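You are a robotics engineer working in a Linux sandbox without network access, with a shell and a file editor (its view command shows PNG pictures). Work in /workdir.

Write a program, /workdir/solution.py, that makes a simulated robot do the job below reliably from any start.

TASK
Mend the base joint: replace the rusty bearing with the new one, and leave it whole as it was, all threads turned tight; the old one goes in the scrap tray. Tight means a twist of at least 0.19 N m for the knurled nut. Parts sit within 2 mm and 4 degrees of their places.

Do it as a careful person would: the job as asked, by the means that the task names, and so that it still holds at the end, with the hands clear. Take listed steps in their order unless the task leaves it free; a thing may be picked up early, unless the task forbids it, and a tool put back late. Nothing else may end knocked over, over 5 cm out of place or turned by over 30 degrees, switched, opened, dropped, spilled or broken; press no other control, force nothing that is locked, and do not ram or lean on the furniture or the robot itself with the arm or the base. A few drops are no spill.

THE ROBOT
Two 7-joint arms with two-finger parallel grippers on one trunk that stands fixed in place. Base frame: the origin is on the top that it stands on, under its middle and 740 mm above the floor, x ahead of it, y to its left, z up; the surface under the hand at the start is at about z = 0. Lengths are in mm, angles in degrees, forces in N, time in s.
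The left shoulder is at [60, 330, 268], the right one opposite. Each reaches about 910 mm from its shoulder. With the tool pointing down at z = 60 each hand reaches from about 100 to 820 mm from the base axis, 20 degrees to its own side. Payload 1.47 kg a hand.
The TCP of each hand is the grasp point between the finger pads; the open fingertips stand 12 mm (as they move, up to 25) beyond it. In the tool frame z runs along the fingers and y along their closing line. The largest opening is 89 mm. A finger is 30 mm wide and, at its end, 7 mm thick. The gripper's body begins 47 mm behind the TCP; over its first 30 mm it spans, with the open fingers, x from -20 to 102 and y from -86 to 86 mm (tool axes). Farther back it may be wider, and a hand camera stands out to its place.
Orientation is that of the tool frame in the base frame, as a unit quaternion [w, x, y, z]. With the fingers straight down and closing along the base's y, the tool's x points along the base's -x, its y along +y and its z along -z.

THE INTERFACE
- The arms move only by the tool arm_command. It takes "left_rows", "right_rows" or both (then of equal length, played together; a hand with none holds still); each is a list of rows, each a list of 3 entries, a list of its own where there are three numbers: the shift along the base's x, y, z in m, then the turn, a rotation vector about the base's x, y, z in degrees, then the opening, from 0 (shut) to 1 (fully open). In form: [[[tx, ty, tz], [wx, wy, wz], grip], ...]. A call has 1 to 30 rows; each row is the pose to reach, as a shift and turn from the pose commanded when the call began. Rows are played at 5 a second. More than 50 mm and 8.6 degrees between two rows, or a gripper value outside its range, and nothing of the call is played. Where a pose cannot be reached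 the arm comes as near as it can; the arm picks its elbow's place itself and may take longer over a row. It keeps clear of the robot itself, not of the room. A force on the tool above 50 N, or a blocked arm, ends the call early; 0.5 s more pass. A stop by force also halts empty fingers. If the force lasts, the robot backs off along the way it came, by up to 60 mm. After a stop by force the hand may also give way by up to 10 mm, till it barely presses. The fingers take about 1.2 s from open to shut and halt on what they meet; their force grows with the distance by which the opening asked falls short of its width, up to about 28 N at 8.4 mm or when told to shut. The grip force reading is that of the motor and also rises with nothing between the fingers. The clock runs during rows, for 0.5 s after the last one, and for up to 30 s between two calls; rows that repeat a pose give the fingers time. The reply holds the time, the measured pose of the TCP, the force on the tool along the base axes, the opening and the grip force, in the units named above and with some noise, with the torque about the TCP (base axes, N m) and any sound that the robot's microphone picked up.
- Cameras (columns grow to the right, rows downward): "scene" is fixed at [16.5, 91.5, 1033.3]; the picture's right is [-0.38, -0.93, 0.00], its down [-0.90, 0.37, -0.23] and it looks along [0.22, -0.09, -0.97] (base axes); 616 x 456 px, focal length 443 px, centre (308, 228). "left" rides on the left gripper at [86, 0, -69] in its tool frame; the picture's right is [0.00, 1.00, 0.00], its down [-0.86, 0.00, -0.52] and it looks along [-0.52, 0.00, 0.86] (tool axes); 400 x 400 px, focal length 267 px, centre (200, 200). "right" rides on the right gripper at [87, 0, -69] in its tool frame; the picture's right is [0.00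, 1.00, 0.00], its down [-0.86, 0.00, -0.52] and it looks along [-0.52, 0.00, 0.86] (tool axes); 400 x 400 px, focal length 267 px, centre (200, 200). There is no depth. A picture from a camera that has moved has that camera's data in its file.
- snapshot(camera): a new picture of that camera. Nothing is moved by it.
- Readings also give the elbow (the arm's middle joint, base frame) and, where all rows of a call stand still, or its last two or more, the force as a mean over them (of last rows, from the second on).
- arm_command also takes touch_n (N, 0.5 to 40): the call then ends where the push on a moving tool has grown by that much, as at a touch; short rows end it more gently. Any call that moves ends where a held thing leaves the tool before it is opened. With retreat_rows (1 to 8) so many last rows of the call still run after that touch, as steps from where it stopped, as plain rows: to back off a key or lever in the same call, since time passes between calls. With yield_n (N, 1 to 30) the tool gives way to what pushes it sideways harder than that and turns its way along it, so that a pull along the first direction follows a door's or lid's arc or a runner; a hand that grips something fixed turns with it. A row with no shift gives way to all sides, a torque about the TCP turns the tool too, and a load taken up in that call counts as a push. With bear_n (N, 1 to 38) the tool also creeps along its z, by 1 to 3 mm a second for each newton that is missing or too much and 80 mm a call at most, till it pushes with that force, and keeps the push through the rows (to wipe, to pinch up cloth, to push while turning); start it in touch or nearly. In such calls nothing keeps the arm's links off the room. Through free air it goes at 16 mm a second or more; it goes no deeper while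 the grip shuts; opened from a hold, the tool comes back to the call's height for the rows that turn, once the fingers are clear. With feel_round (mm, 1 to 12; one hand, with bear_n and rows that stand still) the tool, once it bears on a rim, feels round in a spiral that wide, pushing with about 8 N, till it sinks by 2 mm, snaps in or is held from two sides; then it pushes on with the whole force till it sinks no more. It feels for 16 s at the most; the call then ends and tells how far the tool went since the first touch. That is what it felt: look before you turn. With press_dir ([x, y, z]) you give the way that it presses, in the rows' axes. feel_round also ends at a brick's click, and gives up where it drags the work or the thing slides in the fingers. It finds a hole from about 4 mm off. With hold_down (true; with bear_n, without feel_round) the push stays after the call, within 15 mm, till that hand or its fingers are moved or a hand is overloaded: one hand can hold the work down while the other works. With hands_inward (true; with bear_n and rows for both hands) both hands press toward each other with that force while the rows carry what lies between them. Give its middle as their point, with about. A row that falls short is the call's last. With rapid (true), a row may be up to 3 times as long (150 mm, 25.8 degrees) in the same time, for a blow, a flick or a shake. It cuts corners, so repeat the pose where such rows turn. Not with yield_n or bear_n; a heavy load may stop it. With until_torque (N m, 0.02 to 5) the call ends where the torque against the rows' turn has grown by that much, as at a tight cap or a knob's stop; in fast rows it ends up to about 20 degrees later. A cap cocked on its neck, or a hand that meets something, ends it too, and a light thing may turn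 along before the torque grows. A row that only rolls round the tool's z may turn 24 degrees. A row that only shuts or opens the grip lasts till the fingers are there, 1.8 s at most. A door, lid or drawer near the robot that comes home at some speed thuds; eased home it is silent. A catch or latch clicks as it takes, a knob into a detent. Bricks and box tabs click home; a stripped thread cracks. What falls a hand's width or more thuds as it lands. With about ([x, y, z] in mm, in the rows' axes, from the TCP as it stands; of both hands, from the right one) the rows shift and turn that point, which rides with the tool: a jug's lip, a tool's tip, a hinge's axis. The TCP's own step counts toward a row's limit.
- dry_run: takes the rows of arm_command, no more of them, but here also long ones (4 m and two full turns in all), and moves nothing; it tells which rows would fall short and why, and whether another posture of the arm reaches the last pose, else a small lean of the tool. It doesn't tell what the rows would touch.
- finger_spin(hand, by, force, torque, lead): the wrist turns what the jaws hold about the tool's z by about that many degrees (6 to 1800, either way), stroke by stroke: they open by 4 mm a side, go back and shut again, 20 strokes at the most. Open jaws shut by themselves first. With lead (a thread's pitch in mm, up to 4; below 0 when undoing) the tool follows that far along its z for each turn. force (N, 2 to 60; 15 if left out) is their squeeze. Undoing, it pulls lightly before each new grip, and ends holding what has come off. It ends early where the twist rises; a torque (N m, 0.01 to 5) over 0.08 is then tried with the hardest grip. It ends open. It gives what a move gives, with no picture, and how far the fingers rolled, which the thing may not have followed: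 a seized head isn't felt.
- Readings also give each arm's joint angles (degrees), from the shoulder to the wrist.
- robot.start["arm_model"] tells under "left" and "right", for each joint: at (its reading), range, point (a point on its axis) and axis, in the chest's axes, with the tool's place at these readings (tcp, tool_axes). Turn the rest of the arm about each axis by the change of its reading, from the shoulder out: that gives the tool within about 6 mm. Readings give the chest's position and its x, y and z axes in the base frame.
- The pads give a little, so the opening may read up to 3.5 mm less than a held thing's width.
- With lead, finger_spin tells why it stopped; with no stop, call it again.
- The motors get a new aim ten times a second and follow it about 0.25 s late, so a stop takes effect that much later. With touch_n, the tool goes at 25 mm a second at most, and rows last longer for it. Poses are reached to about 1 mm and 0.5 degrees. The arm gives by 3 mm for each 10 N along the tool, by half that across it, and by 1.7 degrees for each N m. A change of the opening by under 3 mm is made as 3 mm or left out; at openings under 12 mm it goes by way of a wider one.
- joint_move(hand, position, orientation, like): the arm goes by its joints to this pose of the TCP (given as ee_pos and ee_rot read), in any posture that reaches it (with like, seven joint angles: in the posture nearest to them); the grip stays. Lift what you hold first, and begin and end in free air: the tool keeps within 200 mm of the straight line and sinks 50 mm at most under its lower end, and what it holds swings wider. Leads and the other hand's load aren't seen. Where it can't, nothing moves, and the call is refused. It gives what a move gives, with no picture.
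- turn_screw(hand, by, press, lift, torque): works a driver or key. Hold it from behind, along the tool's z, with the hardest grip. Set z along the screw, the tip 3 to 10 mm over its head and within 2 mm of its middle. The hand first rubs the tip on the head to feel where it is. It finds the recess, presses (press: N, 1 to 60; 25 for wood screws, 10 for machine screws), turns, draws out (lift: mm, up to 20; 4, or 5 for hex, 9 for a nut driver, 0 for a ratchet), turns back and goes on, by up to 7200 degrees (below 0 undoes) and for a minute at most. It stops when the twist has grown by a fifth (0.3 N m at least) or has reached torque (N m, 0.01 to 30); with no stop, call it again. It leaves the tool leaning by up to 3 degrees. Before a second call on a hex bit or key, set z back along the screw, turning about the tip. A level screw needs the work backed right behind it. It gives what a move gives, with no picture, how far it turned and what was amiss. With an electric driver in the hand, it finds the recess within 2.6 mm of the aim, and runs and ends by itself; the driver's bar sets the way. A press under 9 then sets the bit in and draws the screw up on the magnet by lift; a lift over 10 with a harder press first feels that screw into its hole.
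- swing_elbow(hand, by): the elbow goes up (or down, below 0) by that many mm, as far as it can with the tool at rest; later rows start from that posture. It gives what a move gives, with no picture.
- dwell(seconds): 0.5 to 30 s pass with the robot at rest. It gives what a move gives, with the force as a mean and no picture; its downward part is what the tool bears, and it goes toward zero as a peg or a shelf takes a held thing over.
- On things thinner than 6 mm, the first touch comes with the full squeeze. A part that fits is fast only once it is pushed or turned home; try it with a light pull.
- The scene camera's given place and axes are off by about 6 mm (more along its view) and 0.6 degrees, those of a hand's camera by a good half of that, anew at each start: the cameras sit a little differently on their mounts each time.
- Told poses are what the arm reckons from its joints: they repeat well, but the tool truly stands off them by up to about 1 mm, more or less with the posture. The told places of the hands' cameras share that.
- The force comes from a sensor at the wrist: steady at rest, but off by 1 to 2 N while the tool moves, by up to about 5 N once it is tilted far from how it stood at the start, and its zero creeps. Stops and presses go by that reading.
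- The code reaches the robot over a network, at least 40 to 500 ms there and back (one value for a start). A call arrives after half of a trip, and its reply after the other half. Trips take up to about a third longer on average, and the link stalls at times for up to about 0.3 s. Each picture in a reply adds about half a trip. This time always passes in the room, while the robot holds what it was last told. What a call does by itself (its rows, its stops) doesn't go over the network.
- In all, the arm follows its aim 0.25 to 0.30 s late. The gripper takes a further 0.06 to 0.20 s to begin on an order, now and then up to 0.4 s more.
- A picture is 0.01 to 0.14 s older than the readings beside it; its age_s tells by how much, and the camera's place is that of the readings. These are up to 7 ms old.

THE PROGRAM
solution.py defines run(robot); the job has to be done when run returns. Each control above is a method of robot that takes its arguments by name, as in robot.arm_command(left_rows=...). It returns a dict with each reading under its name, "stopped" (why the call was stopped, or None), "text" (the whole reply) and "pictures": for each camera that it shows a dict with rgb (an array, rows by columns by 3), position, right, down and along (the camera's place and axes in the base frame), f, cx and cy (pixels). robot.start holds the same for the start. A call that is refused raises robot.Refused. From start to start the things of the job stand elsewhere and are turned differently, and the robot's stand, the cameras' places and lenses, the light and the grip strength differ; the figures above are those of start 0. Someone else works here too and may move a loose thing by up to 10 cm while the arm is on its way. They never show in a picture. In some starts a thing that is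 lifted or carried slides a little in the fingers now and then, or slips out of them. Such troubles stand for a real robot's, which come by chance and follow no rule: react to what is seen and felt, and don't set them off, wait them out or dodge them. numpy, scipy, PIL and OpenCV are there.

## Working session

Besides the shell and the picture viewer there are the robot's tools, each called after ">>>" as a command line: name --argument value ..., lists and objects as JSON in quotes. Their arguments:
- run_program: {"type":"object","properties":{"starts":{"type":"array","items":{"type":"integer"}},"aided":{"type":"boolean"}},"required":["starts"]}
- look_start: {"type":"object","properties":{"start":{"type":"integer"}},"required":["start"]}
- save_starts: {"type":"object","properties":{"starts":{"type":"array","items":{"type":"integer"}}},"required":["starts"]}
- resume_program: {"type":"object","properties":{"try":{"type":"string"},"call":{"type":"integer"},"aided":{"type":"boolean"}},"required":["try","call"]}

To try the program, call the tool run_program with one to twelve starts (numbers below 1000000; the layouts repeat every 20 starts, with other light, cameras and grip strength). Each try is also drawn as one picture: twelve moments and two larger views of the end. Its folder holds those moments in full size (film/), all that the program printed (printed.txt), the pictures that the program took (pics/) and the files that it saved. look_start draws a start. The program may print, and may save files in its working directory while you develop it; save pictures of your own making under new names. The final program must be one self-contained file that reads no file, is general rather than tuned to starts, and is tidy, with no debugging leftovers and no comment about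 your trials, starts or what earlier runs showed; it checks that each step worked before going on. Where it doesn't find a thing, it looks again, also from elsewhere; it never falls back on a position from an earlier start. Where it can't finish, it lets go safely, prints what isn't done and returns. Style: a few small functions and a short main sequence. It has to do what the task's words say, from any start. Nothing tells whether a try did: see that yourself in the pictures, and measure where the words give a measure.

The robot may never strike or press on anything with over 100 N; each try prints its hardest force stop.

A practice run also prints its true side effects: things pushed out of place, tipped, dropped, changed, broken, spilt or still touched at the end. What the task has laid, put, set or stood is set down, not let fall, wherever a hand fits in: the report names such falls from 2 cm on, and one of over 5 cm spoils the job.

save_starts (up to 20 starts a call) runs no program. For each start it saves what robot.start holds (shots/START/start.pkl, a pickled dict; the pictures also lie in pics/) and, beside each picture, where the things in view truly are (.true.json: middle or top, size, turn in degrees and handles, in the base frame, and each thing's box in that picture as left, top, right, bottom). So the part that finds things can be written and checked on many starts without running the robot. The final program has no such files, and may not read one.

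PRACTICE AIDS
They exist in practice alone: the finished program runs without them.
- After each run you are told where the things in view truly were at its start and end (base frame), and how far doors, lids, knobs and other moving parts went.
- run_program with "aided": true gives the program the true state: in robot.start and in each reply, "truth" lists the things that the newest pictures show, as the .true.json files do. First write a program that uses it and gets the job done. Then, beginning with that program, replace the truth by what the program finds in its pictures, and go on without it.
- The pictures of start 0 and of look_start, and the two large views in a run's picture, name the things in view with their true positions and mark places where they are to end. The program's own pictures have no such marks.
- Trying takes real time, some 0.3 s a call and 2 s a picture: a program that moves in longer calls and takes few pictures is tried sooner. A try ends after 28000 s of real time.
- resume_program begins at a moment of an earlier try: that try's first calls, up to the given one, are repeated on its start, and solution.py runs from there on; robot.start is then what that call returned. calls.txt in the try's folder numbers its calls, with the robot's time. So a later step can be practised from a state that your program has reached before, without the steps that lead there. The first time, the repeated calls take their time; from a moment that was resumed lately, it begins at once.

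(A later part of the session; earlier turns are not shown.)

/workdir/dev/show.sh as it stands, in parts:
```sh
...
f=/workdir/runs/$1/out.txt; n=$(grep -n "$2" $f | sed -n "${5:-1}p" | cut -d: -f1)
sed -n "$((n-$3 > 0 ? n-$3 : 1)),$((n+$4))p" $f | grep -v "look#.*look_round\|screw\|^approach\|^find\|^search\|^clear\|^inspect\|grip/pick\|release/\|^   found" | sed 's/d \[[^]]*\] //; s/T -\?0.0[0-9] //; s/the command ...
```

```bash
cd /workdir/runs; for d in 029*; do echo $d; grep "threaded\|feel ->" $d/out.txt | cut -c4-150; grep "^   axis" $d/out.txt | sed 's/.*yaw \([-0-9]*\) \(\[[^]]*\]\) -> \(\[[^]]*\]\).*/\1\3/' | sed -n '1p;2p;3p;14,$p' | tr '\n' ' '; echo; done
```

```text
029_start20
feel -> [308.8  80.2  83.1] [-0.2 -0.3  0.1] ['the left tool went since the first touch: [-1.3, 0.7, -48.9]', 'd from two sides; the commanded pose
threaded new bearing x 1.1 y -0.4 hold [-0.3 -0.  24.4] z -1.5 F [ 2.8  1.1 -1.1]
feel -> [308.7  80.4  93.1] [-0.  -0.2 -0. ] ['the left tool went since the first touch: [-1.1, 0.8, -41.5]', 'd from two sides; the commanded pose
threaded brass spacer x 1.2 y -0.6 hold [-0.4  0.  27.1] z 0.0 F [ 0.2  0.5 -0.2]
feel -> [309.3  80.4  92. ] [-0.  -0.1  0. ] ['the left tool went since the first touch: [-1.0, 0.9, -41.6]', 'd from two sides; the commanded pose
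threaded brass spacer x 0.6 y -0.7 hold [ 0.   0.  26.2] z -0.2 F [0.1 0.4 0. ]
feel -> [309.4  79.8  92.6] [0.1 0.  0. ] ['the left tool went since the first touch: [-0.9, 0.1, -0.1]', 'd from two sides; the commanded pose is 
threaded brass spacer x 0.5 y -0.0 hold [ 0.   0.  26.2] z 0.3 F [1.  0.3 0.2]
feel -> [309.1  80.2 110.6] [-0.2 -0.1  0.1] ['the left tool went since the first touch: [-1.1, 0.2, 0.0]', 'd from two sides; the commanded pose i
threaded toothed pulley x 0.8 y -0.4 hold [-0.2 -0.  34.5] z 0.0 F [ 1.   0.8 -0.1]
threaded turntable plate x 0.2 y -0.4 hold [ 0.5 -0.  30.3] z 0.0 F [-0.2  0.9  0.5]
feel -> [308.5  80.1 144.7] [-0. -0. -0.] ['the left tool went since the first touch: [-0.2, 0.0, -0.7]', 'd from two sides; the commanded pose is 
threaded knurled nut x 1.4 y -0.3 hold [ 0.6  0.  26. ] z -1.8 F [ 0.1  0.5 -0.2]
feel -> [308.5  80.  150.2] [ 0.  -0.1  0.1] ['the left tool went since the first touch: [-0.9, 0.9, -3.8]', 'heard: snap', 'd from two sides; the 
threaded dust cap x 1.4 y -0.2 hold [ 0.5 -0.  26.5] z -0.3 F [ 1.1  0.7 -0.2]
180[309.99, 80.2] 180[309.99, 80.1] 15[309.95, 80.24] 255[309.83, 80.15] 15[309.92, 79.81] 255[309.73, 79.87] 15[309.67, 80.09] 255[310.16, 79.96] 15[310.1, 80.16] 255[309.9, 80.21] 180[309.9, 79.9] 180[309.9, 80.1] 180[309.9, 79.8] 180[311.42, 80.8] 180[309.9, 79.7] 180[309.9, 79.8] 
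029_start22
threaded new bearing x 0.4 y 0.3 hold [ 0.6 -0.  24.5] z 0.0 F [-0.1 -0.2 -1.1]
threaded brass spacer x -1.0 y -0.2 hold [-0.4 -0.  26. ] z -0.1 F [-0.7 -0.1  1. ]
threaded toothed pulley x 0.5 y 0.5 hold [ 0.3  0.  34.4] z -0.2 F [-0.6  0.2  0.5]
feel -> [345.8 190.8 127.9] [-0.2 -0.2  0. ] ['the left tool went since the first touch: [-1.4, -0.2, 0.0]', 'd from two sides; the commanded pose 
threaded turntable plate x -0.3 y 0.6 hold [-0.  -0.  30.4] z 2.3 F [-0.7  0.8  0.1]
threaded knurled nut x -0.2 y 0.1 hold [ 0.2 -0.  26.3] z -1.1 F [-0.9 -0.3 -0.1]
feel -> [346.6 190.7 150. ] [-0.  -0.1 -0. ] ['the left tool went since the first touch: [-0.4, 0.4, -0.9]', 'heard: snap', 'd from two sides; the 
threaded dust cap x -0.1 y 0.4 hold [-0.2  0.  25.9] z 0.1 F [-2.2 -3.2 -2.1]
135[345.93, 191.17] 135[346.08, 191.32] 34[346.46, 190.77] 274[346.5, 190.64] 34[346.4, 190.8] 274[346.49, 190.81] 34[346.5, 190.8] 274[346.39, 190.79] 34[346.36, 190.84] 274[346.7, 190.86] 135[346.87, 191.04] 135[347.12, 191.28] 135[346.87, 191.03] 135[346.82, 190.98] 
029_start33
threaded new bearing x -0.1 y -0.1 hold [ 0.3 -0.  24.9] z 0.0 F [ 0.6 -0.5 -0.8]
feel -> [346.3 190.6  92. ] [ 0.1 -0.   0. ] ['the left tool went since the first touch: [-0.8, 0.0, -0.2]', 'd from two sides; the commanded pose 
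threaded brass spacer x 0.4 y 0.4 hold [-0.1  0.  26.3] z -0.3 F [0.7 0.8 0.7]
feel -> [346.  190.9 110.4] [-0.2 -0.2  0. ] ['the left tool went since the first touch: [-1.1, -0.1, 0.0]', 'd from two sides; the commanded pose 
threaded toothed pulley x 0.8 y 0.4 hold [-0.3  0.  34.6] z -0.1 F [0.  0.5 0. ]
feel -> [346.  190.6 125.7] [ 0.2 -0.1 -0. ] ['the left tool went since the first touch: [-0.9, -0.4, 0.0]', 'd from two sides; the commanded pose 
threaded turntable plate x 0.6 y 0.6 hold [ 0.4 -0.  30.9] z -0.2 F [0.9 0.1 0.3]
feel -> [346.2 191.4 145.7] [-0.1  0.1  0. ] ['the left tool went since the first touch: [-0.6, 0.4, -8.4]', 'd from two sides; the commanded pose 
threaded knurled nut x 1.1 y -0.1 hold [ 0.1 -0.  25.9] z -0.7 F [0.3 0.1 0.5]
feel -> [346.4 191.1 150.3] [0.  0.1 0. ] ['the left tool went since the first touch: [-0.7, 0.3, -1.0]', 'heard: snap', 'd from two sides; the com
threaded dust cap x 0.7 y -0.0 hold [-0.  -0.  26.4] z -0.1 F [-2.6 -0.1 -0.1]
135[346.37, 191.33] 135[346.27, 191.23] 34[346.47, 190.94] 274[346.66, 190.79] 34[346.51, 191.01] 274[346.55, 191.01] 34[346.49, 191.1] 274[346.81, 191.12] 34[346.82, 191.11] 274[347.45, 191.15] 135[347.35, 191.05] 135[347.15, 190.85] 135[347.15, 190.85] 135[347.0, 190.7] 135[346.9, 190.6] 
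029_start36
feel -> [258.1  29.6  83. ] [-0.1  0.1 -0. ] ['the left tool went since the first touch: [-1.6, 1.1, -48.4]', 'd from two sides; the commanded pose
threaded new bearing x 1.6 y -0.5 hold [ 0.1 -0.  24. ] z -1.7 F [ 1.  -0.4 -1.2]
feel -> [258.9  29.2  92.1] [-0.3 -0.2  0.1] ['the left tool went since the first touch: [-1.2, 0.4, -41.4]', 'd from two sides; the commanded pose
threaded brass spacer x 0.8 y -0.1 hold [-0.1 -0.  26.2] z -0.2 F [0.5 0.4 0.2]
feel -> [258.4  30.7 110.7] [-0.3 -0.1  0. ] ['the left tool went since the first touch: [-1.5, 1.7, -32.0]', 'd from two sides; the commanded pose
threaded toothed pulley x 2.0 y -0.3 hold [-0.1  0.  34.7] z -0.0 F [0.2 0.2 0. ]
threaded turntable plate x -0.4 y 0.1 hold [-0.3 -0.  30. ] z 0.0 F [-0.1  0.  -1.9]
feel -> [257.9  29.6 145.7] [-0.1 -0.3  0. ] ['the left tool went since the first touch: [-2.7, 0.7, -10.0]', 'd from two sides; the commanded pose
threaded knurled nut x 1.8 y -0.5 hold [-0.2  0.  26.4] z -1.2 F [ 0.1 -0.1  0. ]
feel -> [257.8  29.3 151.3] [0.2 0.  0. ] ['the left tool went since the first touch: [-1.4, -0.2, 0.1]', 'd from two sides; the commanded pose is 
threaded dust cap x 1.9 y -0.2 hold [ 0.2  0.  26.3] z 1.0 F [1.  0.8 0.2]
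180[259.45, 29.6] 180[259.45, 29.5] 4[259.45, 29.6] 244[259.62, 29.64] 4[259.63, 29.5] 244[259.76, 29.43] 4[259.76, 29.5] 244[259.75, 29.51] 4[259.76, 29.4] 244[259.59, 29.49] 4[259.57, 29.82] 244[259.84, 29.68] 4[259.84, 29.69] 244[259.72, 29.75] 180[259.72, 29.7] 180[259.72, 29.3] 180[259.72, 29.1] 180[260.51, 31.0] 
029_start37
threaded new bearing x 0.2 y 0.4 hold [ 0.2 -0.  24.7] z 0.0 F [-0.2 -0.1 -0.7]
feel -> [346.4 190.5  92.7] [-0.  -0.1  0. ] ['the left tool went since the first touch: [-2.0, 0.6, -42.4]', 'd from two sides; the commanded pose
threaded brass spacer x -0.1 y 0.8 hold [-0.8  0.  26.8] z -0.1 F [-0.5  0.3  0.5]
feel -> [346.3 190.5  91.2] [ 0.1 -0.   0. ] ['the left tool went since the first touch: [-1.0, -0.1, 0.0]', 'd from two sides; the commanded pose 
threaded brass spacer x -0.0 y 0.6 hold [ 0.   0.  26.2] z -1.0 F [-0.1  1.3  0.7]
feel -> [346.4 190.9 111.1] [ 0.  -0.3 -0. ] ['the left tool went since the first touch: [-0.8, 0.7, -30.7]', 'd from two sides; the commanded pose
threaded toothed pulley x 0.2 y 0.2 hold [ 0.2  0.  34.8] z 0.1 F [-0.2 -0.1  0.6]
feel -> [345.6 190.9 125.4] [0.  0.1 0. ] ['the left tool went since the first touch: [-1.2, -0.3, 0.0]', 'd from two sides; the commanded pose is 
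threaded turntable plate x 0.9 y 0.6 hold [ 0.1  0.  30.1] z 0.3 F [0.3 0.8 0.4]
feel -> [345.5 191.8 144.7] [-0.3 -0.2 -0. ] ['the left tool went since the first touch: [-0.2, 0.2, -0.8]']
threaded knurled nut x 1.4 y 0.2 hold [ 0.2 -0.  26.3] z -2.0 F [-2.7 -0.4 13.5]
threaded knurled nut x -0.0 y 0.0 hold [ 0.   0.  25.8] z -1.4 F [-0.2  0.4  1.4]
feel -> [346.1 191.4 150.1] [-0.3  0.1 -0.1] ['the left tool went since the first touch: [-1.2, 0.8, -4.1]', 'heard: snap', 'd from two sides; the 
threaded dust cap x 0.7 y -0.2 hold [-0.3  0.  26.2] z -0.1 F [-2.  -2.7 -0.5]
135[346.31, 191.09] 135[346.11, 190.89] 34[346.27, 190.65] 274[346.61, 190.79] 34[346.64, 190.76] 274[346.61, 190.76] 34[346.48, 190.95] 274[346.7, 190.97] 34[346.7, 190.97] 274[346.7, 190.97] 135[346.86, 191.14] 135[346.86, 191.14] 135[347.11, 191.39] 135[346.86, 191.14] 135[346.66, 190.94] 34[346.77, 190.78] 274[346.59, 190.77] 34[346.59, 190.76] 274[346.59, 190.76] 34[346.53, 190.85] 274[346.7, 190.86] 34[346.57, 191.05] 274[346.67, 191.06] 34[346.91, 190.71] 274[346.59, 190.68] 34[346.56, 190.74] 274[346.49, 190.73] 
029_start38
feel -> [210.3  80.1  83.1] [-0.2  0.  -0.1] ['the left tool went since the first touch: [-0.2, 1.3, -49.0]', 'd from two sides; the commanded pose
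threaded new bearing x 0.3 y -1.1 hold [ 0.4 -0.  25. ] z -1.4 F [-2.8  2.8  4.8]
feel -> [209.6  79.7  91.8] [ 0.1 -0.   0.1] ['the left tool went since the first touch: [-1.0, 1.1, -41.8]', 'd from two sides; the commanded pose
threaded brass spacer x 1.0 y -0.7 hold [-0.4  0.  26. ] z -0.3 F [0.  0.  0.1]
feel -> [209.6  80.  110.4] [0.1 0.1 0.1] ['the left tool went since the first touch: [-0.9, 1.1, -31.4]', 'd from two sides; the commanded pose is
threaded toothed pulley x 1.0 y -1.0 hold [ 0.3 -0.  34.8] z -0.5 F [0.1 0.3 0.8]
threaded turntable plate x 0.5 y -0.1 hold [ 0.3  0.  30.4] z -0.1 F [-0.4  0.1  0.7]
feel -> [209.1  79.8 145.2] [0.1 0.2 0. ] ['the left tool went since the first touch: [-1.3, 0.9, -9.1]', 'd from two sides; the commanded pose is 
threaded knurled nut x 1.5 y -0.8 hold [-0.1 -0.  25.9] z -1.2 F [0.5 0.  0.1]
feel -> [209.1  79.6 150.1] [-0.2  0.2 -0. ] ['the left tool went since the first touch: [-1.3, 0.5, -4.1]', 'heard: snap', 'd from two sides; the 
threaded dust cap x 1.5 y -0.6 hold [-0.1  0.  26.5] z -0.4 F [-2.5  0.7 -1.2]
180[210.64, 79.3] 180[210.64, 79.5] 1[210.64, 79.49] 241[209.91, 79.51] 1[209.91, 79.49] 241[210.06, 79.41] 1[210.06, 79.39] 241[210.02, 79.42] 1[210.02, 79.39] 241[210.23, 79.27] 1[210.23, 79.5] 241[210.56, 79.31] 180[210.56, 79.3] 180[210.56, 78.9] 180[210.56, 79.0] 180[210.94, 80.6] 
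```

```bash
cd /workdir; f(){ n=$(grep -n "$2" runs/$1/out.txt | sed -n "${5:-1}p" | cut -d: -f1); sed -n "$((n-$3)),$((n+$4))p" runs/$1/out.txt | grep -v "look_round\|^approach\|^find\|^search\|^clear\|^inspect\|release/\|  axis" | sed 's/the commanded pose is now the measured one//; s/(the readings are from after the stop)//; s/lean 0//' | cut -c1-170; echo; }; f 029_start37 "not run down" 42 12 | grep -v "grip/screw"; f 029_start20 "not sit" 10 8;  f 029_start37 "not sit" 8 8
```

```text
   look#52 check_seat/fit:turntable plate at [346.6 190.4 184.9] [346.0, 191.0, 103.0] yaw -134.0 tilt 0
move ['knurled nut', array([345.5, 190.3]), 'fit'] t=584.6
   found (array([469.3, 378.4,   0. ]), array([0., 0., 1.]))
   way 0 0 0 0 [ 0.   0.  25.8]
   go 592 l pick_up 6 -> True pos [469.  378.8  80.5] d [-0.3  0.4] yaw 0  F [-0.4  0.3  0.3] T 0.00 open 54.0  
   look#53 pick_up:knurled nut at [469.  378.8  80.5] [470.0, 379.0, 6.0] yaw -131.0 tilt 0
   go 597 l pick_up 5 -> True pos [468.4 378.9  26.2] d [-0.2 -0.4] yaw -0  F [-0.4  0.4  0.3] T -0.01 open 54.0  
   go 598 l grip/pick_up  -> True pos [468.4 379.1  26.3] d [-0.2 -0.2] yaw -0  F [0.1 0.4 0.4] T 0.00 open 34.8  
   go 600 l lift/pick_up 15 -> True pos [468.6 379.8  46.4] d [0.  0.5] yaw -0  F [-0.2  0.1 -0.3] T 0.00 open 34.8  
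   look#54 fit:knurled nut at [346.5 190.9 185.6] [348.0, 190.0, 166.0] yaw 178.0 tilt 1
   go 606 l thread_on/thread/fit 4 -> True pos [346.7 190.9 159.5] d [ 0.2 -0.2] yaw -19  F [-0.3  0.5  0. ] T 0.00 open 34.8  
   go 609 l thread_on/thread/fit 4 -> False pos [346.3 191.6 154.3] d [-0.2  0.5] yaw -19  F [-1.   0.6  0.5] T 0.00 open 34.8  
   feel -> [345.5 191.8 144.7] [-0.3 -0.2 -0. ] ['the left tool went since the first touch: [-0.2, 0.2, -0.8]']
   threaded knurled nut x 1.4 y 0.2 hold [ 0.2 -0.  26.3] z -2.0 F [-2.7 -0.4 13.5]
   go 631 l screw_down/fit  -> True pos [343.4 192.1 137.2] d [-3.3  1.2] yaw -20  F [-0.4  0.   0.5] T -0.01 open 48.8  
   go 633 l screw_down/fit  -> True pos [344.2 192.1 137.4] d [-2.5  1.2] yaw 120  F [-0.1  0.2  0.5] T -0.01 open 48.8  
   go 638 l screw_down/fit  -> True pos [345.5 190.1 137.2] d [-1.2 -0.8] yaw -120  F [ 2.2 -4.6  1.6] T 0.02 open 35.6  
   go 643 l screw_down/fit  -> True pos [344.5 192.5 136.5] d [-2.2  1.6] yaw 120  F [-0.4  0.4  0.5] T -0.01 open 48.4  
   go 648 l screw_down/fit  -> True pos [345.2 190.  136.3] d [-1.5 -0.9] yaw -120  F [ 2.4 -4.   1.7] T 0.01 open 35.6  
   go 652 l screw_down/fit  -> True pos [343.6 192.1 135.5] d [-3.1  1.2] yaw 120  F [-0.3  0.2  0.4] T 0.00 open 48.4  
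   go 657 l screw_down/fit  -> True pos [345.9 190.5 135.5] d [-0.8 -0.4] yaw -120  F [ 2.2 -4.2  1.5] T 0.01 open 35.2  
   go 662 l screw_down/fit  -> True pos [344.2 192.4 134.7] d [-2.5  1.5] yaw 120  F [-0.4  0.3  0.4] T -0.01 open 48.4  
   go 667 l screw_down/fit  -> True pos [345.6 190.3 134.7] d [-1.1 -0.6] yaw -120  F [ 1.5 -4.1  1.5] T 0.09 open 35.2  
   go 671 l screw_down/fit  -> True pos [344.7 191.7 134. ] d [-2.   0.8] yaw 120  F [-0.1  0.1  0.3] T 0.00 open 48.0  
   go 676 l screw_down/fit  -> True pos [346.1 190.3 134.8] d [-0.6 -0.6] yaw -120  F [ 0.8 -3.6  4.4] T 0.13 open 34.8  
   go 681 l screw_down/fit  -> True pos [343.6 192.5 132.9] d [-3.1  1.6] yaw 120  F [-0.4  0.3  1.4] T -0.01 open 48.8  
   go 687 l screw_down/fit  -> False pos [345.6 190.1 134.8] d [0. 0.] yaw -107  F [-0.1 -0.2  0.8] T 0.03 open 34.8  
Trying again: the nut does not run down its thread.

   look#36 pick_up:brass spacer at [211.1 -94.7  81. ] [211.0, -95.0, 5.0] yaw -85.0 tilt 0
   go 467 l pick_up 5 -> True pos [211.2 -93.9  27.1] d [ 0.4 -0.1] yaw 0  F [ 0.1  0.6 -0.4] T 0.01 open 46.9  
   go 468 l grip/pick_up  -> True pos [211.2 -94.   27.1] d [ 0.4 -0.2] yaw 0  F [ 0.2  0.5 -0.4] T 0.01 open 28.1  
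   go 470 l lift/pick_up 15 -> True pos [211.  -93.3  46.8] d [0.2 0.5] yaw 0  F [ 0.2  0.6 -0.7] T 0.01 open 28.1  
   look#37 fit:brass spacer at [309.6  80.3 185.4] [311.0, 80.0, 163.0] yaw -15.0 tilt 0
   go 477 l thread_on/thread/fit 4 -> True pos [310.6  79.6 138.3] d [ 0.3 -0.2] yaw 45  F [ 0.2  0.6 -0.7] T 0.01 open 28.1  
   go 480 l thread_on/thread/fit 4 -> False pos [310.1  79.6 134.7] d [-0.2 -0.2] yaw 45  F [-0.4  0.4 -0.2] T 0.01 open 28.1  
   feel -> [308.7  80.4  93.1] [-0.  -0.2 -0. ] ['the left tool went since the first touch: [-1.1, 0.8, -41.5]', 'd from two sides; ']
   threaded brass spacer x 1.2 y -0.6 hold [-0.4  0.  27.1] z 0.0 F [ 0.2  0.5 -0.2]
   look#38 check_seat/fit:brass spacer at [309.9  79.5 184.9] [310.0, 80.0, 71.0] yaw -15.0 tilt 0
Trying again: the brass spacer does not sit in its place.

   go 431 l grip/pick_up  -> True pos [284.7 -66.3  26.8] d [ 0.6 -0.6] yaw -0  F [-0.4  0.2  0.4] T 0.00 open 27.9  
   go 433 l lift/pick_up 15 -> True pos [283.6 -66.3  46. ] d [-0.5 -0.6] yaw -0  F [-0.4  0.1  0.2] T -0.01 open 27.9  
   look#35 fit:brass spacer at [346.8 190.7 185. ] [347.0, 191.0, 164.0] yaw -120.0 tilt 0
   go 440 l thread_on/thread/fit 4 -> True pos [347.6 190.3 138. ] d [ 0.1 -0.2] yaw -19  F [-0.3  0.   0. ] T 0.00 open 27.9  
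   go 442 l thread_on/thread/fit 4 -> False pos [348.  190.1 135.3] d [ 0.5 -0.4] yaw -19  F [-0.7  0.7  0.3] T -0.01 open 27.9  
   feel -> [346.4 190.5  92.7] [-0.  -0.1  0. ] ['the left tool went since the first touch: [-2.0, 0.6, -42.4]', 'd from two sides; ']
   threaded brass spacer x -0.1 y 0.8 hold [-0.8  0.  26.8] z -0.1 F [-0.5  0.3  0.5]
   look#36 check_seat/fit:brass spacer at [347.7 191.1 185. ] [346.0, 191.0, 71.0] yaw -120.0 tilt 0
Trying again: the brass spacer does not sit in its place.
```

```bash
cd /workdir; ls; ls dev; wc -l dev/main.py; sed -n 1,420p dev/main.py
```

```text
dev
pics
runs
shots
solution.py
start0
aided.py
ba.pkl
ba.py
ba2.py
base.py
cal.pkl
cal2.pkl
col.py
data.py
e.py
edit1.py
fitp.py
inject.py
ls_log.py
main.py
main_v1.py
main_v2.py
main_v3.py
mk.sh
mont.py
pdata.py
rh.py
show.sh
t1.py
t_bench.py
t_cal.py
t_cand.py
t_col.py
t_elbow.py
t_false.py
t_fit.py
t_hand.py
t_hang.py
t_joint.py
t_m.py
t_map.py
t_mask.py
t_mask2.py
t_part.py
t_poses.py
t_reach.py
t_sets.py
t_thr.py
tail.py
v0.py
vision.py
x_feel.py
1121 dev/main.py
"""Mend the base joint: strip the spindle, change the bearing and build the stack up again.

Lengths are in mm and angles in degrees, in the base frame unless said otherwise.
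"""
from contextlib import suppress
from dataclasses import dataclass
from functools import cache, partial

import cv2
import numpy as np
from scipy.optimize import least_squares, minimize
from scipy.spatial.transform import Rotation


@dataclass(frozen=True)
class Part:
    """A round part. Heights count from its foot."""
    name: str
    radius: float
    height: float
    width: float    # diameter where the fingers take it
    band: tuple     # from what height to what height it has that diameter
    seat: float     # height of its foot above the table in the finished stack
    colour: str
    face: tuple     # inner radius, outer radius and height of its coloured face
    top: tuple      # radius and height of each edge that shows from above, the outermost first
    bottom: tuple   # the same from below


CAP = Part("dust cap", 9.5, 15, 19, (0, 12.5), 124, "red", (0, 7, 10),
           ((9.5, 12.5), (7.2, 15)), ((9.5, 0), (5.5, 0)))
NUT = Part("knurled nut", 18, 12, 35.5, (4, 12), 110.5, "steel", (5, 18, 12),
           ((17.6, 12), (5.2, 12)), ((17.6, 4), (9.3, 0), (5.2, 0)))
PLATE = Part("turntable plate", 50, 15, 49, (6, 15), 95, "black", (32, 50, 6),
             ((50, 6), (24.8, 15), (10.6, 15)), ((50, 0), (10.6, 0)))
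PULLEY = Part("toothed pulley", 43, 19, 47.5, (10, 19), 76, "orange", (24, 43, 10),
              ((43, 10.4), (24, 19), (10.4, 19)), ((43, 0), (10.4, 0)))
SPACER = Part("brass spacer", 14.5, 10, 29, (0, 10), 66, "brass", (10, 14.5, 10),
              ((14.4, 10), (10.4, 10)), ((14.4, 0), (10.4, 0)))
OLD = Part("rusty bearing", 23.5, 14, 47, (0, 14), 52, "rust", (10, 23.5, 14),
           ((23.4, 14), (10.6, 14)), ((23.4, 0), (10.6, 0)))
NEW = Part("new bearing", 23.5, 14, 47, (0, 14), 52, "blue", (13, 20.4, 14),
           ((23.3, 13.5), (20.4, 14), (13, 14)), ((23.3, .5), (20.4, 0), (13, 0)))
STACK = (SPACER, PULLEY, PLATE, NUT, CAP)
KEYED = (PULLEY, PLATE)     # flanged parts, whose turn about the spindle matters
RINGS = (SPACER, OLD, NEW)  # parts that are the same on both sides

# Bounds of red less green, green less blue and brightness, with the table taken as white.
COLOURS = {
    "table": ((-.022, -.018, .5), (.025, .04, 1.5)),
    "pale": ((-.03, -.05, .45), (.03, .05, 1.6)),
    "steel": ((-.05, -.11, .45), (.02, -.022, 3)),
    "black": ((-.06, -.12, 0), (.04, .02, .5)),
    "navy": ((-.18, -.45, 0), (-.02, -.12, .65)),
    "blue": ((-.3, -.6, .3), (-.07, -.2, 1.2)),
    "brass": ((0, .08, .25), (.2, .4, 2)),
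    "red": ((.2, -.1, .1), (1, .03, 1.2)),
    "orange": ((.2, .035, .2), (.7, .25, 1.2)),
    "rust": ((.04, -.03, .05), (.2, .06, .5)),
}
FULL = 88.9         # widest opening of the fingers
SPINDLE_STEP, SPINDLE_TIP = 107, 130
PALM = 84.5         # over the spindle, the palm keeps the TCP this high
TRAVEL = 185        # hand and load pass over the joint at this height
LOOKOUT = 300       # the hand passes over everything on the table at this height
ALOFT = 380         # from this height on, it is safe to move by the joints
RESTING = 600       # the idle hand waits at this height, clear of the other arm
TALL = 300          # height assumed for things that are not part of the job
STROKE = 120        # the wrist rolls this far to either side of its middle
TIGHT = .3          # N m, well over the twist that the task asks for
UP = np.array([0., 0., 1.])
SHOULDERS = np.array([(60., 330.), (60., -330.)])


class Setback(Exception):
    """A step went wrong in a way that another try may mend."""


class Failure(Exception):
    """The job cannot go on."""


# ---------------------------------------------------------------- geometry

def unit(angle):
    return np.stack([np.cos(np.radians(angle)), np.sin(np.radians(angle))], -1)


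def heading(vector):
    return np.degrees(np.arctan2(vector[1], vector[0]))


def wrap(angle, period=360):
    return (angle + period / 2) % period - period / 2


def apart(a, b):
    return np.linalg.norm(np.asarray(a)[..., :2] - np.asarray(b)[..., :2], axis=-1)


def normalised(vectors):
    return vectors / (np.linalg.norm(vectors, axis=-1, keepdims=True) + 1e-9)


def ring(radius, height, count=24, start=0):
    return np.c_[radius * unit(start + np.arange(count) * 360 / count), np.full(count, height)]


def grid(reach, step):
    """Offsets that fill a box; reach is its half size along x, y and z."""
    ticks = [step * np.arange(-(r // step), r // step + 1) for r in reach]
    return np.stack(np.meshgrid(*ticks, indexing="ij"), -1).reshape(-1, 3)


def climb(score, start, reach, step=1.):
    """The best place round start, and its score, from finer and finer grids."""
    for _ in range(3):
        places = start + grid(reach, step)
        scores = score(places)
        start, reach, step = places[scores.argmax()], np.sign(reach) * step * 1.01, step / 3
    return start, scores.max()


def edges(part, axis, sight):
    """Points on the edges of a part that show along sight, from its foot, and the way across the edge at each."""
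    flank = normalised(np.cross(axis, sight))
    radial = unit(np.arange(0, 360, 7.5)) @ np.array([flank, np.cross(axis, flank)])
    heights = np.linspace(part.bottom[0][1], part.top[0][1], 6)[:, None]
    points = [heights * axis + side * part.top[0][0] * flank for side in (-1, 1)]
    ways = [np.tile(axis, (12, 1))]
    for rims, facing in ((part.top, axis @ sight < 0), (part.bottom, axis @ sight > 0)):
        for radius, height in rims if facing else rims[:1]:
            shown = radial[facing | (radial @ sight < 0)]
            points.append(radius * shown + height * axis)
            ways.append(np.cross(axis, shown))
    return np.vstack(points), np.cross(np.vstack(ways), sight)


def square_to(axis):
    """Two directions at right angles to an axis and to each other."""
    return np.linalg.svd([axis])[2][1:]


def attitude(yaw, lean):
    """The tool pointing down, its camera on the side away from yaw and raised by lean."""
    return Rotation.from_euler("ZY", [yaw, 180 + lean], degrees=True)


def fingertips(opening):
    """How far the fingertips stand beyond the TCP; they swing on an arc."""
    return np.sqrt(55 ** 2 - (opening / 2 - 9) ** 2) - 30


def up_in_tool(angle):
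    """In the tool's axes, the direction that is upward when the tool leans by angle."""
    return attitude(0, angle).inv().apply(UP)


def resting_height(part, slant):
    """Height of a part's foot when it touches the ground with its axis at this slant."""
    return max(r * abs(unit(slant)[1]) - h * unit(slant)[0] for r, h in part.top + part.bottom)


@cache
def best_hold(part, slant=0, lean=0, turn=0):
    """Where a part's foot should lie in the tool's axes: well between the pads, with the fingertips off the ground.

    The part's axis slants as a tool that leans by slant; the tool takes it at lean and sets it down turn further on.
    """
    tips, axis = fingertips(part.width), up_in_tool(lean - slant)
    feet = grid((25, 0, 30), .5) + tips * UP
    band = feet[:, None] + np.linspace(*part.band, 7)[:, None] * axis
    inset = np.clip(np.minimum(15 - abs(band[..., 0]), tips - band[..., 2]), 0, 6).mean(1)
    corners = np.array([(-15, 0, tips), (15, 0, tips)]) - feet[:, None]
    before, after = ((corners @ up_in_tool(lean + t)).min(1) + resting_height(part, slant + t) for t in (0, turn))
    if part in KEYED:
        before = np.minimum(before, (corners @ axis).min(1) - part.band[0])
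    merit = inset - 10 * np.maximum(1.5 - before, 0) - .5 * np.maximum(1 - after, 0) - .02 * abs(band[:, 3, 0])
    return feet[(merit + .01 * feet[:, 2]).argmax()]


def grip_height(part):
    """Height of the TCP that takes the part from above in its place in the stack."""
    return max(PALM, part.seat + best_hold(part)[2])


CELL = 5
CELLS = (grid((450, 650, 0), CELL) + (350, 0, 0)).reshape(181, 261, 3)


# ---------------------------------------------------------------- pictures

class View:
    """A picture and the place of its camera."""

    def __init__(self, picture, mount=np.zeros(6)):
        self.picture = picture
        self.rgb = picture["rgb"].astype(np.float32)
        self.set_mount(mount)
        red, green, blue = cv2.split(cv2.GaussianBlur(self.rgb, (0, 0), .7) / self.table_colour())
        total = red + green + blue + .05
        self.hues = np.dstack([(red - green) / total, (green - blue) / total, total / 3]).astype(np.float32)

    def set_mount(self, mount):
        """Correct the told camera by a shift and a turn in its own axes."""
        told = np.array([self.picture[key] for key in ("right", "down", "along")], float)
        self.origin = self.picture["position"] + mount[:3] @ told
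        self.axes = Rotation.from_rotvec(mount[3:], degrees=True).as_matrix() @ told

    def table_colour(self):
        pixels = self.sample(self.rgb, CELLS[40:, 30:-30]).reshape(-1, 3)
        red, green, blue = pixels.T
        pale = (red > 90) & (green > blue + 3) & (blue > .65 * red) & (blue < 1.05 * red)
        return np.median(pixels[pale], 0) if pale.sum() > 30 else np.array([200., 194., 172.])

    def bare_table(self):
        """The smooth, pale regions of the picture that are about as yellow as the yellowest; walls and paper are greyer."""
        slope = np.linalg.norm(np.gradient(cv2.GaussianBlur(self.rgb, (0, 0), 1.2), axis=(0, 1)), axis=0).max(-1)
        smooth = cv2.inRange(self.hues, *COLOURS["pale"]) * (slope < 2.3)
        _, labels = cv2.connectedComponents(cv2.erode(smooth, np.ones((3, 3))), connectivity=4)
        areas = np.bincount(labels.ravel())
        yellow = np.bincount(labels.ravel(), self.hues[..., 1].ravel()) / areas
        areas[0] = 0
        table = (areas > 600) & (yellow > yellow[areas > 3000].max(initial=-.008) - .01)
        return cv2.dilate(table[labels].astype(np.uint8), np.ones((5, 5)))

    def pixels(self, points):
        local = (points - self.origin) @ self.axes.T
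        centre = np.array([self.picture["cx"], self.picture["cy"]]) - .5
        return centre + self.picture["f"] * local[..., :2] / np.maximum(local[..., 2:], 1e-3)

    def sample(self, layer, points):
        """Values of an image where the points (rows by columns by 3) show, zero outside it."""
        return cv2.remap(layer, self.pixels(points).astype(np.float32), None, cv2.INTER_LINEAR)

    def sees(self, points):
        within = abs(self.pixels(points) - (self.picture["cx"], self.picture["cy"])) < self.picture["cy"] - 15
        return within.all(-1) & (apart(points, self.origin) < 470)

    def shows(self, colour, points):
        return self.sample(cv2.inRange(self.hues, *COLOURS[colour]), points) / 255

    def joint_fit(self, places):
        """How much each place looks like the whole joint: red cap, black plate and navy base."""
        cap, plate, base = (self.shows(colour, places[:, None] + points).mean(1) for colour, points in (
            ("red", ring(4, 134, 6)), ("black", ring(40, 101)), ("navy", ring(85, 8))))
        return cap * plate * np.minimum(base / .2, 1)

    def colour_fit(self, part, feet):
        """How well the part's colour fills its face and ends round it, with its foot at these places."""
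        inner, outer, height = part.face
        face = np.vstack([ring(inner + share * (outer - inner), height, 12) for share in (.25, .75)])
        beyond = ring(outer + (10 if part is CAP else 5), height)
        inside, outside = (self.shows(part.colour, feet[:, None] + points).mean(1) for points in (face, beyond))
        return inside * (1 - outside)

    def face_fit(self, part, foot, axis=UP):
        """How much of a part's face has its colour. The nut is a mirror and may show any."""
        face = foot + axis * part.face[2] + ring(np.mean(part.face[:2]), 0)[:, :2] @ square_to(axis)
        return 1 if part is NUT else self.shows(part.colour, face[None]).mean()

    def boss_fit(self, middle):
        """How deep a dark crescent crosses the face of a nut that lies flat; only its underside has a boss."""
        rays = np.arange(6, 15.1, .25)[:, None] * unit(heading(self.origin - middle) + np.arange(-40, 41, 8))[:, None]
        grey = self.sample(self.rgb, middle + np.dstack([rays, np.full(rays.shape[:2], 4)])).mean(-1) + 1
        banks = np.minimum(np.maximum.accumulate(grey, 1), np.maximum.accumulate(grey[:, ::-1], 1)[:, ::-1])
        return np.median((1 - grey / banks).max(1))

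    def patch_fit(self, part, places):
        """How well a patch of the part's colour, in whatever pose, lies on each of these places and ends round it."""
        disc = np.c_[part.radius * np.sqrt(np.arange(.5, 36) / 36)[:, None] * unit(137.5 * np.arange(36)), np.zeros(36)]
        colours, fits = (part.colour, "steel") if part in (NEW, PLATE) else (part.colour,), []
        for height in (.6 * part.height,) if part in KEYED else (.6 * part.height, 1.5 * part.radius):
            inside, outside = (places[:, None] + points + height * UP for points in (disc, ring(part.radius + 9, 0, 18)))
            filled = np.max([self.shows(colour, inside) for colour in colours], 0)
            clear = np.where(places[:, 2:] == 0, self.shows("table", outside), 1 - self.shows(part.colour, outside))
            fits.append(filled.mean(1) * clear.mean(1) ** 3)
        return np.max(fits, 0)

    def edge_fit(self, part, feet, axis=UP, gap=.8):
        """How much the picture changes across the part's edges, with its foot at these places."""
        points, across = edges(part, axis, normalised(feet.mean(0) + axis * part.height / 2 - self.origin))
        inside, outside = (self.sample(self.rgb, feet[:, None] + points + d * normalised(across)) for d in (-gap, gap))
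        change = np.linalg.norm(inside - outside, axis=-1) * (inside.any(-1) & outside.any(-1))
        return np.average(change / (change + 25), 1, np.linalg.norm(across, axis=1))

    def screw_fit(self, places):
        """How much each place looks like a bright screw head on a dark ground."""
        head, ground = (self.sample(self.rgb, places[:, None] + ring(r, 0, 12))[..., 0] for r in (2.3, 4.3))
        return (head - ground).mean(1) - (head - ground).std(1) / 2

    def locate(self, part, foot, reach, axis=UP):
        """The foot of a part within reach of a place, or None if it is not there."""
        foot, sharpness = climb(lambda feet: self.edge_fit(part, feet, axis), foot, reach)
        return foot if sharpness > .48 and (axis[2] < .9 or self.colour_fit(part, foot[None])[0] > .45) else None

    def mark_angle(self, part, foot, near=0, span=90):
        """Direction of the plate's white line or of the pulley's pins, within span of near."""
        angles = near + np.arange(-span, span, .5)
        radii, height, side, layer = ((np.arange(30, 49), 6, 3.5, self.hues[..., 2].copy()) if part is PLATE else
                                      (np.arange(16, 18.1, .5), 21.5, 4.5, -self.hues[..., 0]))
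        line = np.r_[radii, -radii][:, None] * unit(angles)[:, None]
        level = np.full(line.shape[:2], height)
        left, middle, right = (self.sample(layer, foot + np.dstack([line + s * unit(angles + 90)[:, None], level]))
                               for s in (side, 0, -side))
        ridge = np.maximum(middle - np.maximum(left, right), 0).mean(1)
        off = wrap(angles - angles[ridge.argmax()], 180)
        return angles[ridge.argmax()] + np.average(off, weights=ridge * (abs(off) < 9) + 1e-9)


def find_joint(views):
    """Roughly where the spindle stands, or None."""
    places = CELLS[30:, 45:-45].reshape(-1, 3)
    scores = np.max([view.joint_fit(places) for view in views], 0)
    return places[scores.argmax(), :2] if scores.max() > .35 else None


def find_tray(views):
    """Middle, size and direction of the red scrap tray, or None."""
    red, bare = (np.any([view.shows(colour, CELLS + z * UP) > .5 for view in views], 0)
                 for colour, z in (("red", 11), ("table", 0)))
    _, labels = cv2.connectedComponents(red.astype(np.uint8))
    for label in np.flatnonzero(np.bincount(labels[red & ~bare], minlength=1) * CELL ** 2 > 5000):
        middle, size, angle = cv2.minAreaRect(CELLS[labels == label][:, :2].astype(np.float32))
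        if 70 < min(size) and max(size) < 160:
            return np.array(middle), np.array(size), angle
    return None


def find_pose(views, part, place, reach=(10, 10, 4)):
    """The foot and the axis of a part that lies anyhow within reach of a place, or None."""
    def sharpness(middles, axis, gap=.8):
        return np.mean([view.edge_fit(part, middles - axis * part.height / 2, axis, gap) for view in views], 0)

    def refine(middle, axis):
        fit = minimize(lambda pose: -sharpness(pose[None, :3], normalised(pose[3:]))[0], np.zeros(6),
                       method="Nelder-Mead", options={"xatol": .1, "fatol": .001, "initial_simplex":
                                                      np.r_[middle, axis * part.radius] + 1.5 * np.eye(7, 6)})
        return -fit.fun, fit.x[:3], normalised(fit.x[3:])

    guesses = []
    for tilt in (0, 15, 30) + (55, 90) * bool(place[2] < 5) + (162, 180) * (part not in RINGS):
        for axis in ring(unit(tilt)[1], unit(tilt)[0], 1 + int(23 * unit(tilt)[1])):
            middles = place + UP * (resting_height(part, tilt) + axis[2] * part.height / 2) + grid(reach, 2)
            scores = sharpness(middles, axis, 1.5)
            guesses.append((scores.max(), middles[scores.argmax()], axis))
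    guesses.sort(key=lambda guess: -guess[0])
    score, middle, axis = max((refine(*guess[1:]) for guess in guesses[:8]), key=lambda fit: fit[0])
    if abs(axis[2]) > .8:
        if part is NUT:
            side = -1 if np.mean([view.boss_fit(middle) for view in views]) > .1 else 1
            score, middle, axis = refine(middle, axis * np.sign(axis[2]) * side)
        flat, flat_score = climb(lambda middles: sharpness(middles, UP * np.sign(axis[2])), middle, (4, 4, 4))
        if flat_score > score - .03 or apart(axis, UP) * part.radius < 2.5:
            middle, axis = flat, UP * np.sign(axis[2])
    foot = middle - axis * part.height / 2
    coloured = axis[2] < .8 or np.mean([view.face_fit(part, foot, axis) for view in views]) > .35
    return (foot, axis) if score > .53 and coloured else None


def calibrate(views, joint):
    """The camera's mounting error, the spindle's place and the plate's direction, from the plate's screws."""
    def screws(fit):
        return ring(40, 102.6, 6, fit[8] + 30) + (*fit[6:8], 0)

    def misfit(fit):
        for view in views:
            view.set_mount(fit[:6])
        errors = [view.pixels(screws(fit)[k]) - pixel for view, k, pixel in seen]
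        return np.r_[np.ravel(errors) / .3, fit[:6] / (5, 5, 5, .4, .4, .4)]

    foot = np.r_[joint, PLATE.seat]
    shifts = [climb(lambda p: view.edge_fit(PLATE, p, gap=2), foot, (20, 20, 0), 2)[0] - foot for view in views]
    line = heading(sum(unit(2 * view.mark_angle(PLATE, foot + shift)) for view, shift in zip(views, shifts))) / 2
    fit = np.r_[np.zeros(6), joint, line]
    for reach in (5, 2):
        seen = []
        for view, shift in zip(views, shifts):
            found = [climb(view.screw_fit, screw + shift, (reach, reach, 0), .5) for screw in screws(fit)]
            seen += [(view, k, view.pixels(place)) for k, (place, score) in enumerate(found) if score > 12]
        if len(seen) < 3 * len(views):
            raise Setback("the plate's screws do not show")
        fit, shifts = least_squares(misfit, fit, loss="soft_l1").x, np.zeros((len(views), 3))
    if np.median(abs(misfit(fit))) > 2:
        raise Setback("the pictures of the plate disagree")
    return fit[:6], fit[6:8], fit[8]


# ---------------------------------------------------------------- the table top

def box(middle, size, angle):
    """The cells inside a rectangle."""
    offsets = (CELLS[..., :2] - middle) @ np.array([unit(angle), unit(angle + 90)]).T
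    return (abs(offsets) < np.divide(size, 2)).all(-1)


def depth(mask):
    """Each cell's distance from the edge of a mask, negative outside it."""
    inside, outside = (cv2.distanceTransform(m.astype(np.uint8), cv2.DIST_L2, 5) for m in (mask, ~mask))
    return CELL * np.clip(inside - outside, -200, 200)


def bulk(mask, size):
    """A mask without the patches that are narrower than size."""
    return cv2.morphologyEx(mask.astype(np.uint8), cv2.MORPH_OPEN, np.ones((size // CELL,) * 2)) > 0


def at(layer, points):
    cells = np.rint((np.asarray(points)[..., :2] - CELLS[0, 0, :2]) / CELL).astype(int)
    cells = np.clip(cells, 0, np.subtract(layer.shape, 1))
    return layer[cells[..., 0], cells[..., 1]]


class Bench:
    """What has been seen of the table and the things on it."""

    def __init__(self):
        self.votes = np.zeros(CELLS.shape[:2])  # above zero where enough views showed the table bare
        self.joint = self.rails = self.tray = None
        self.feet = {}
```

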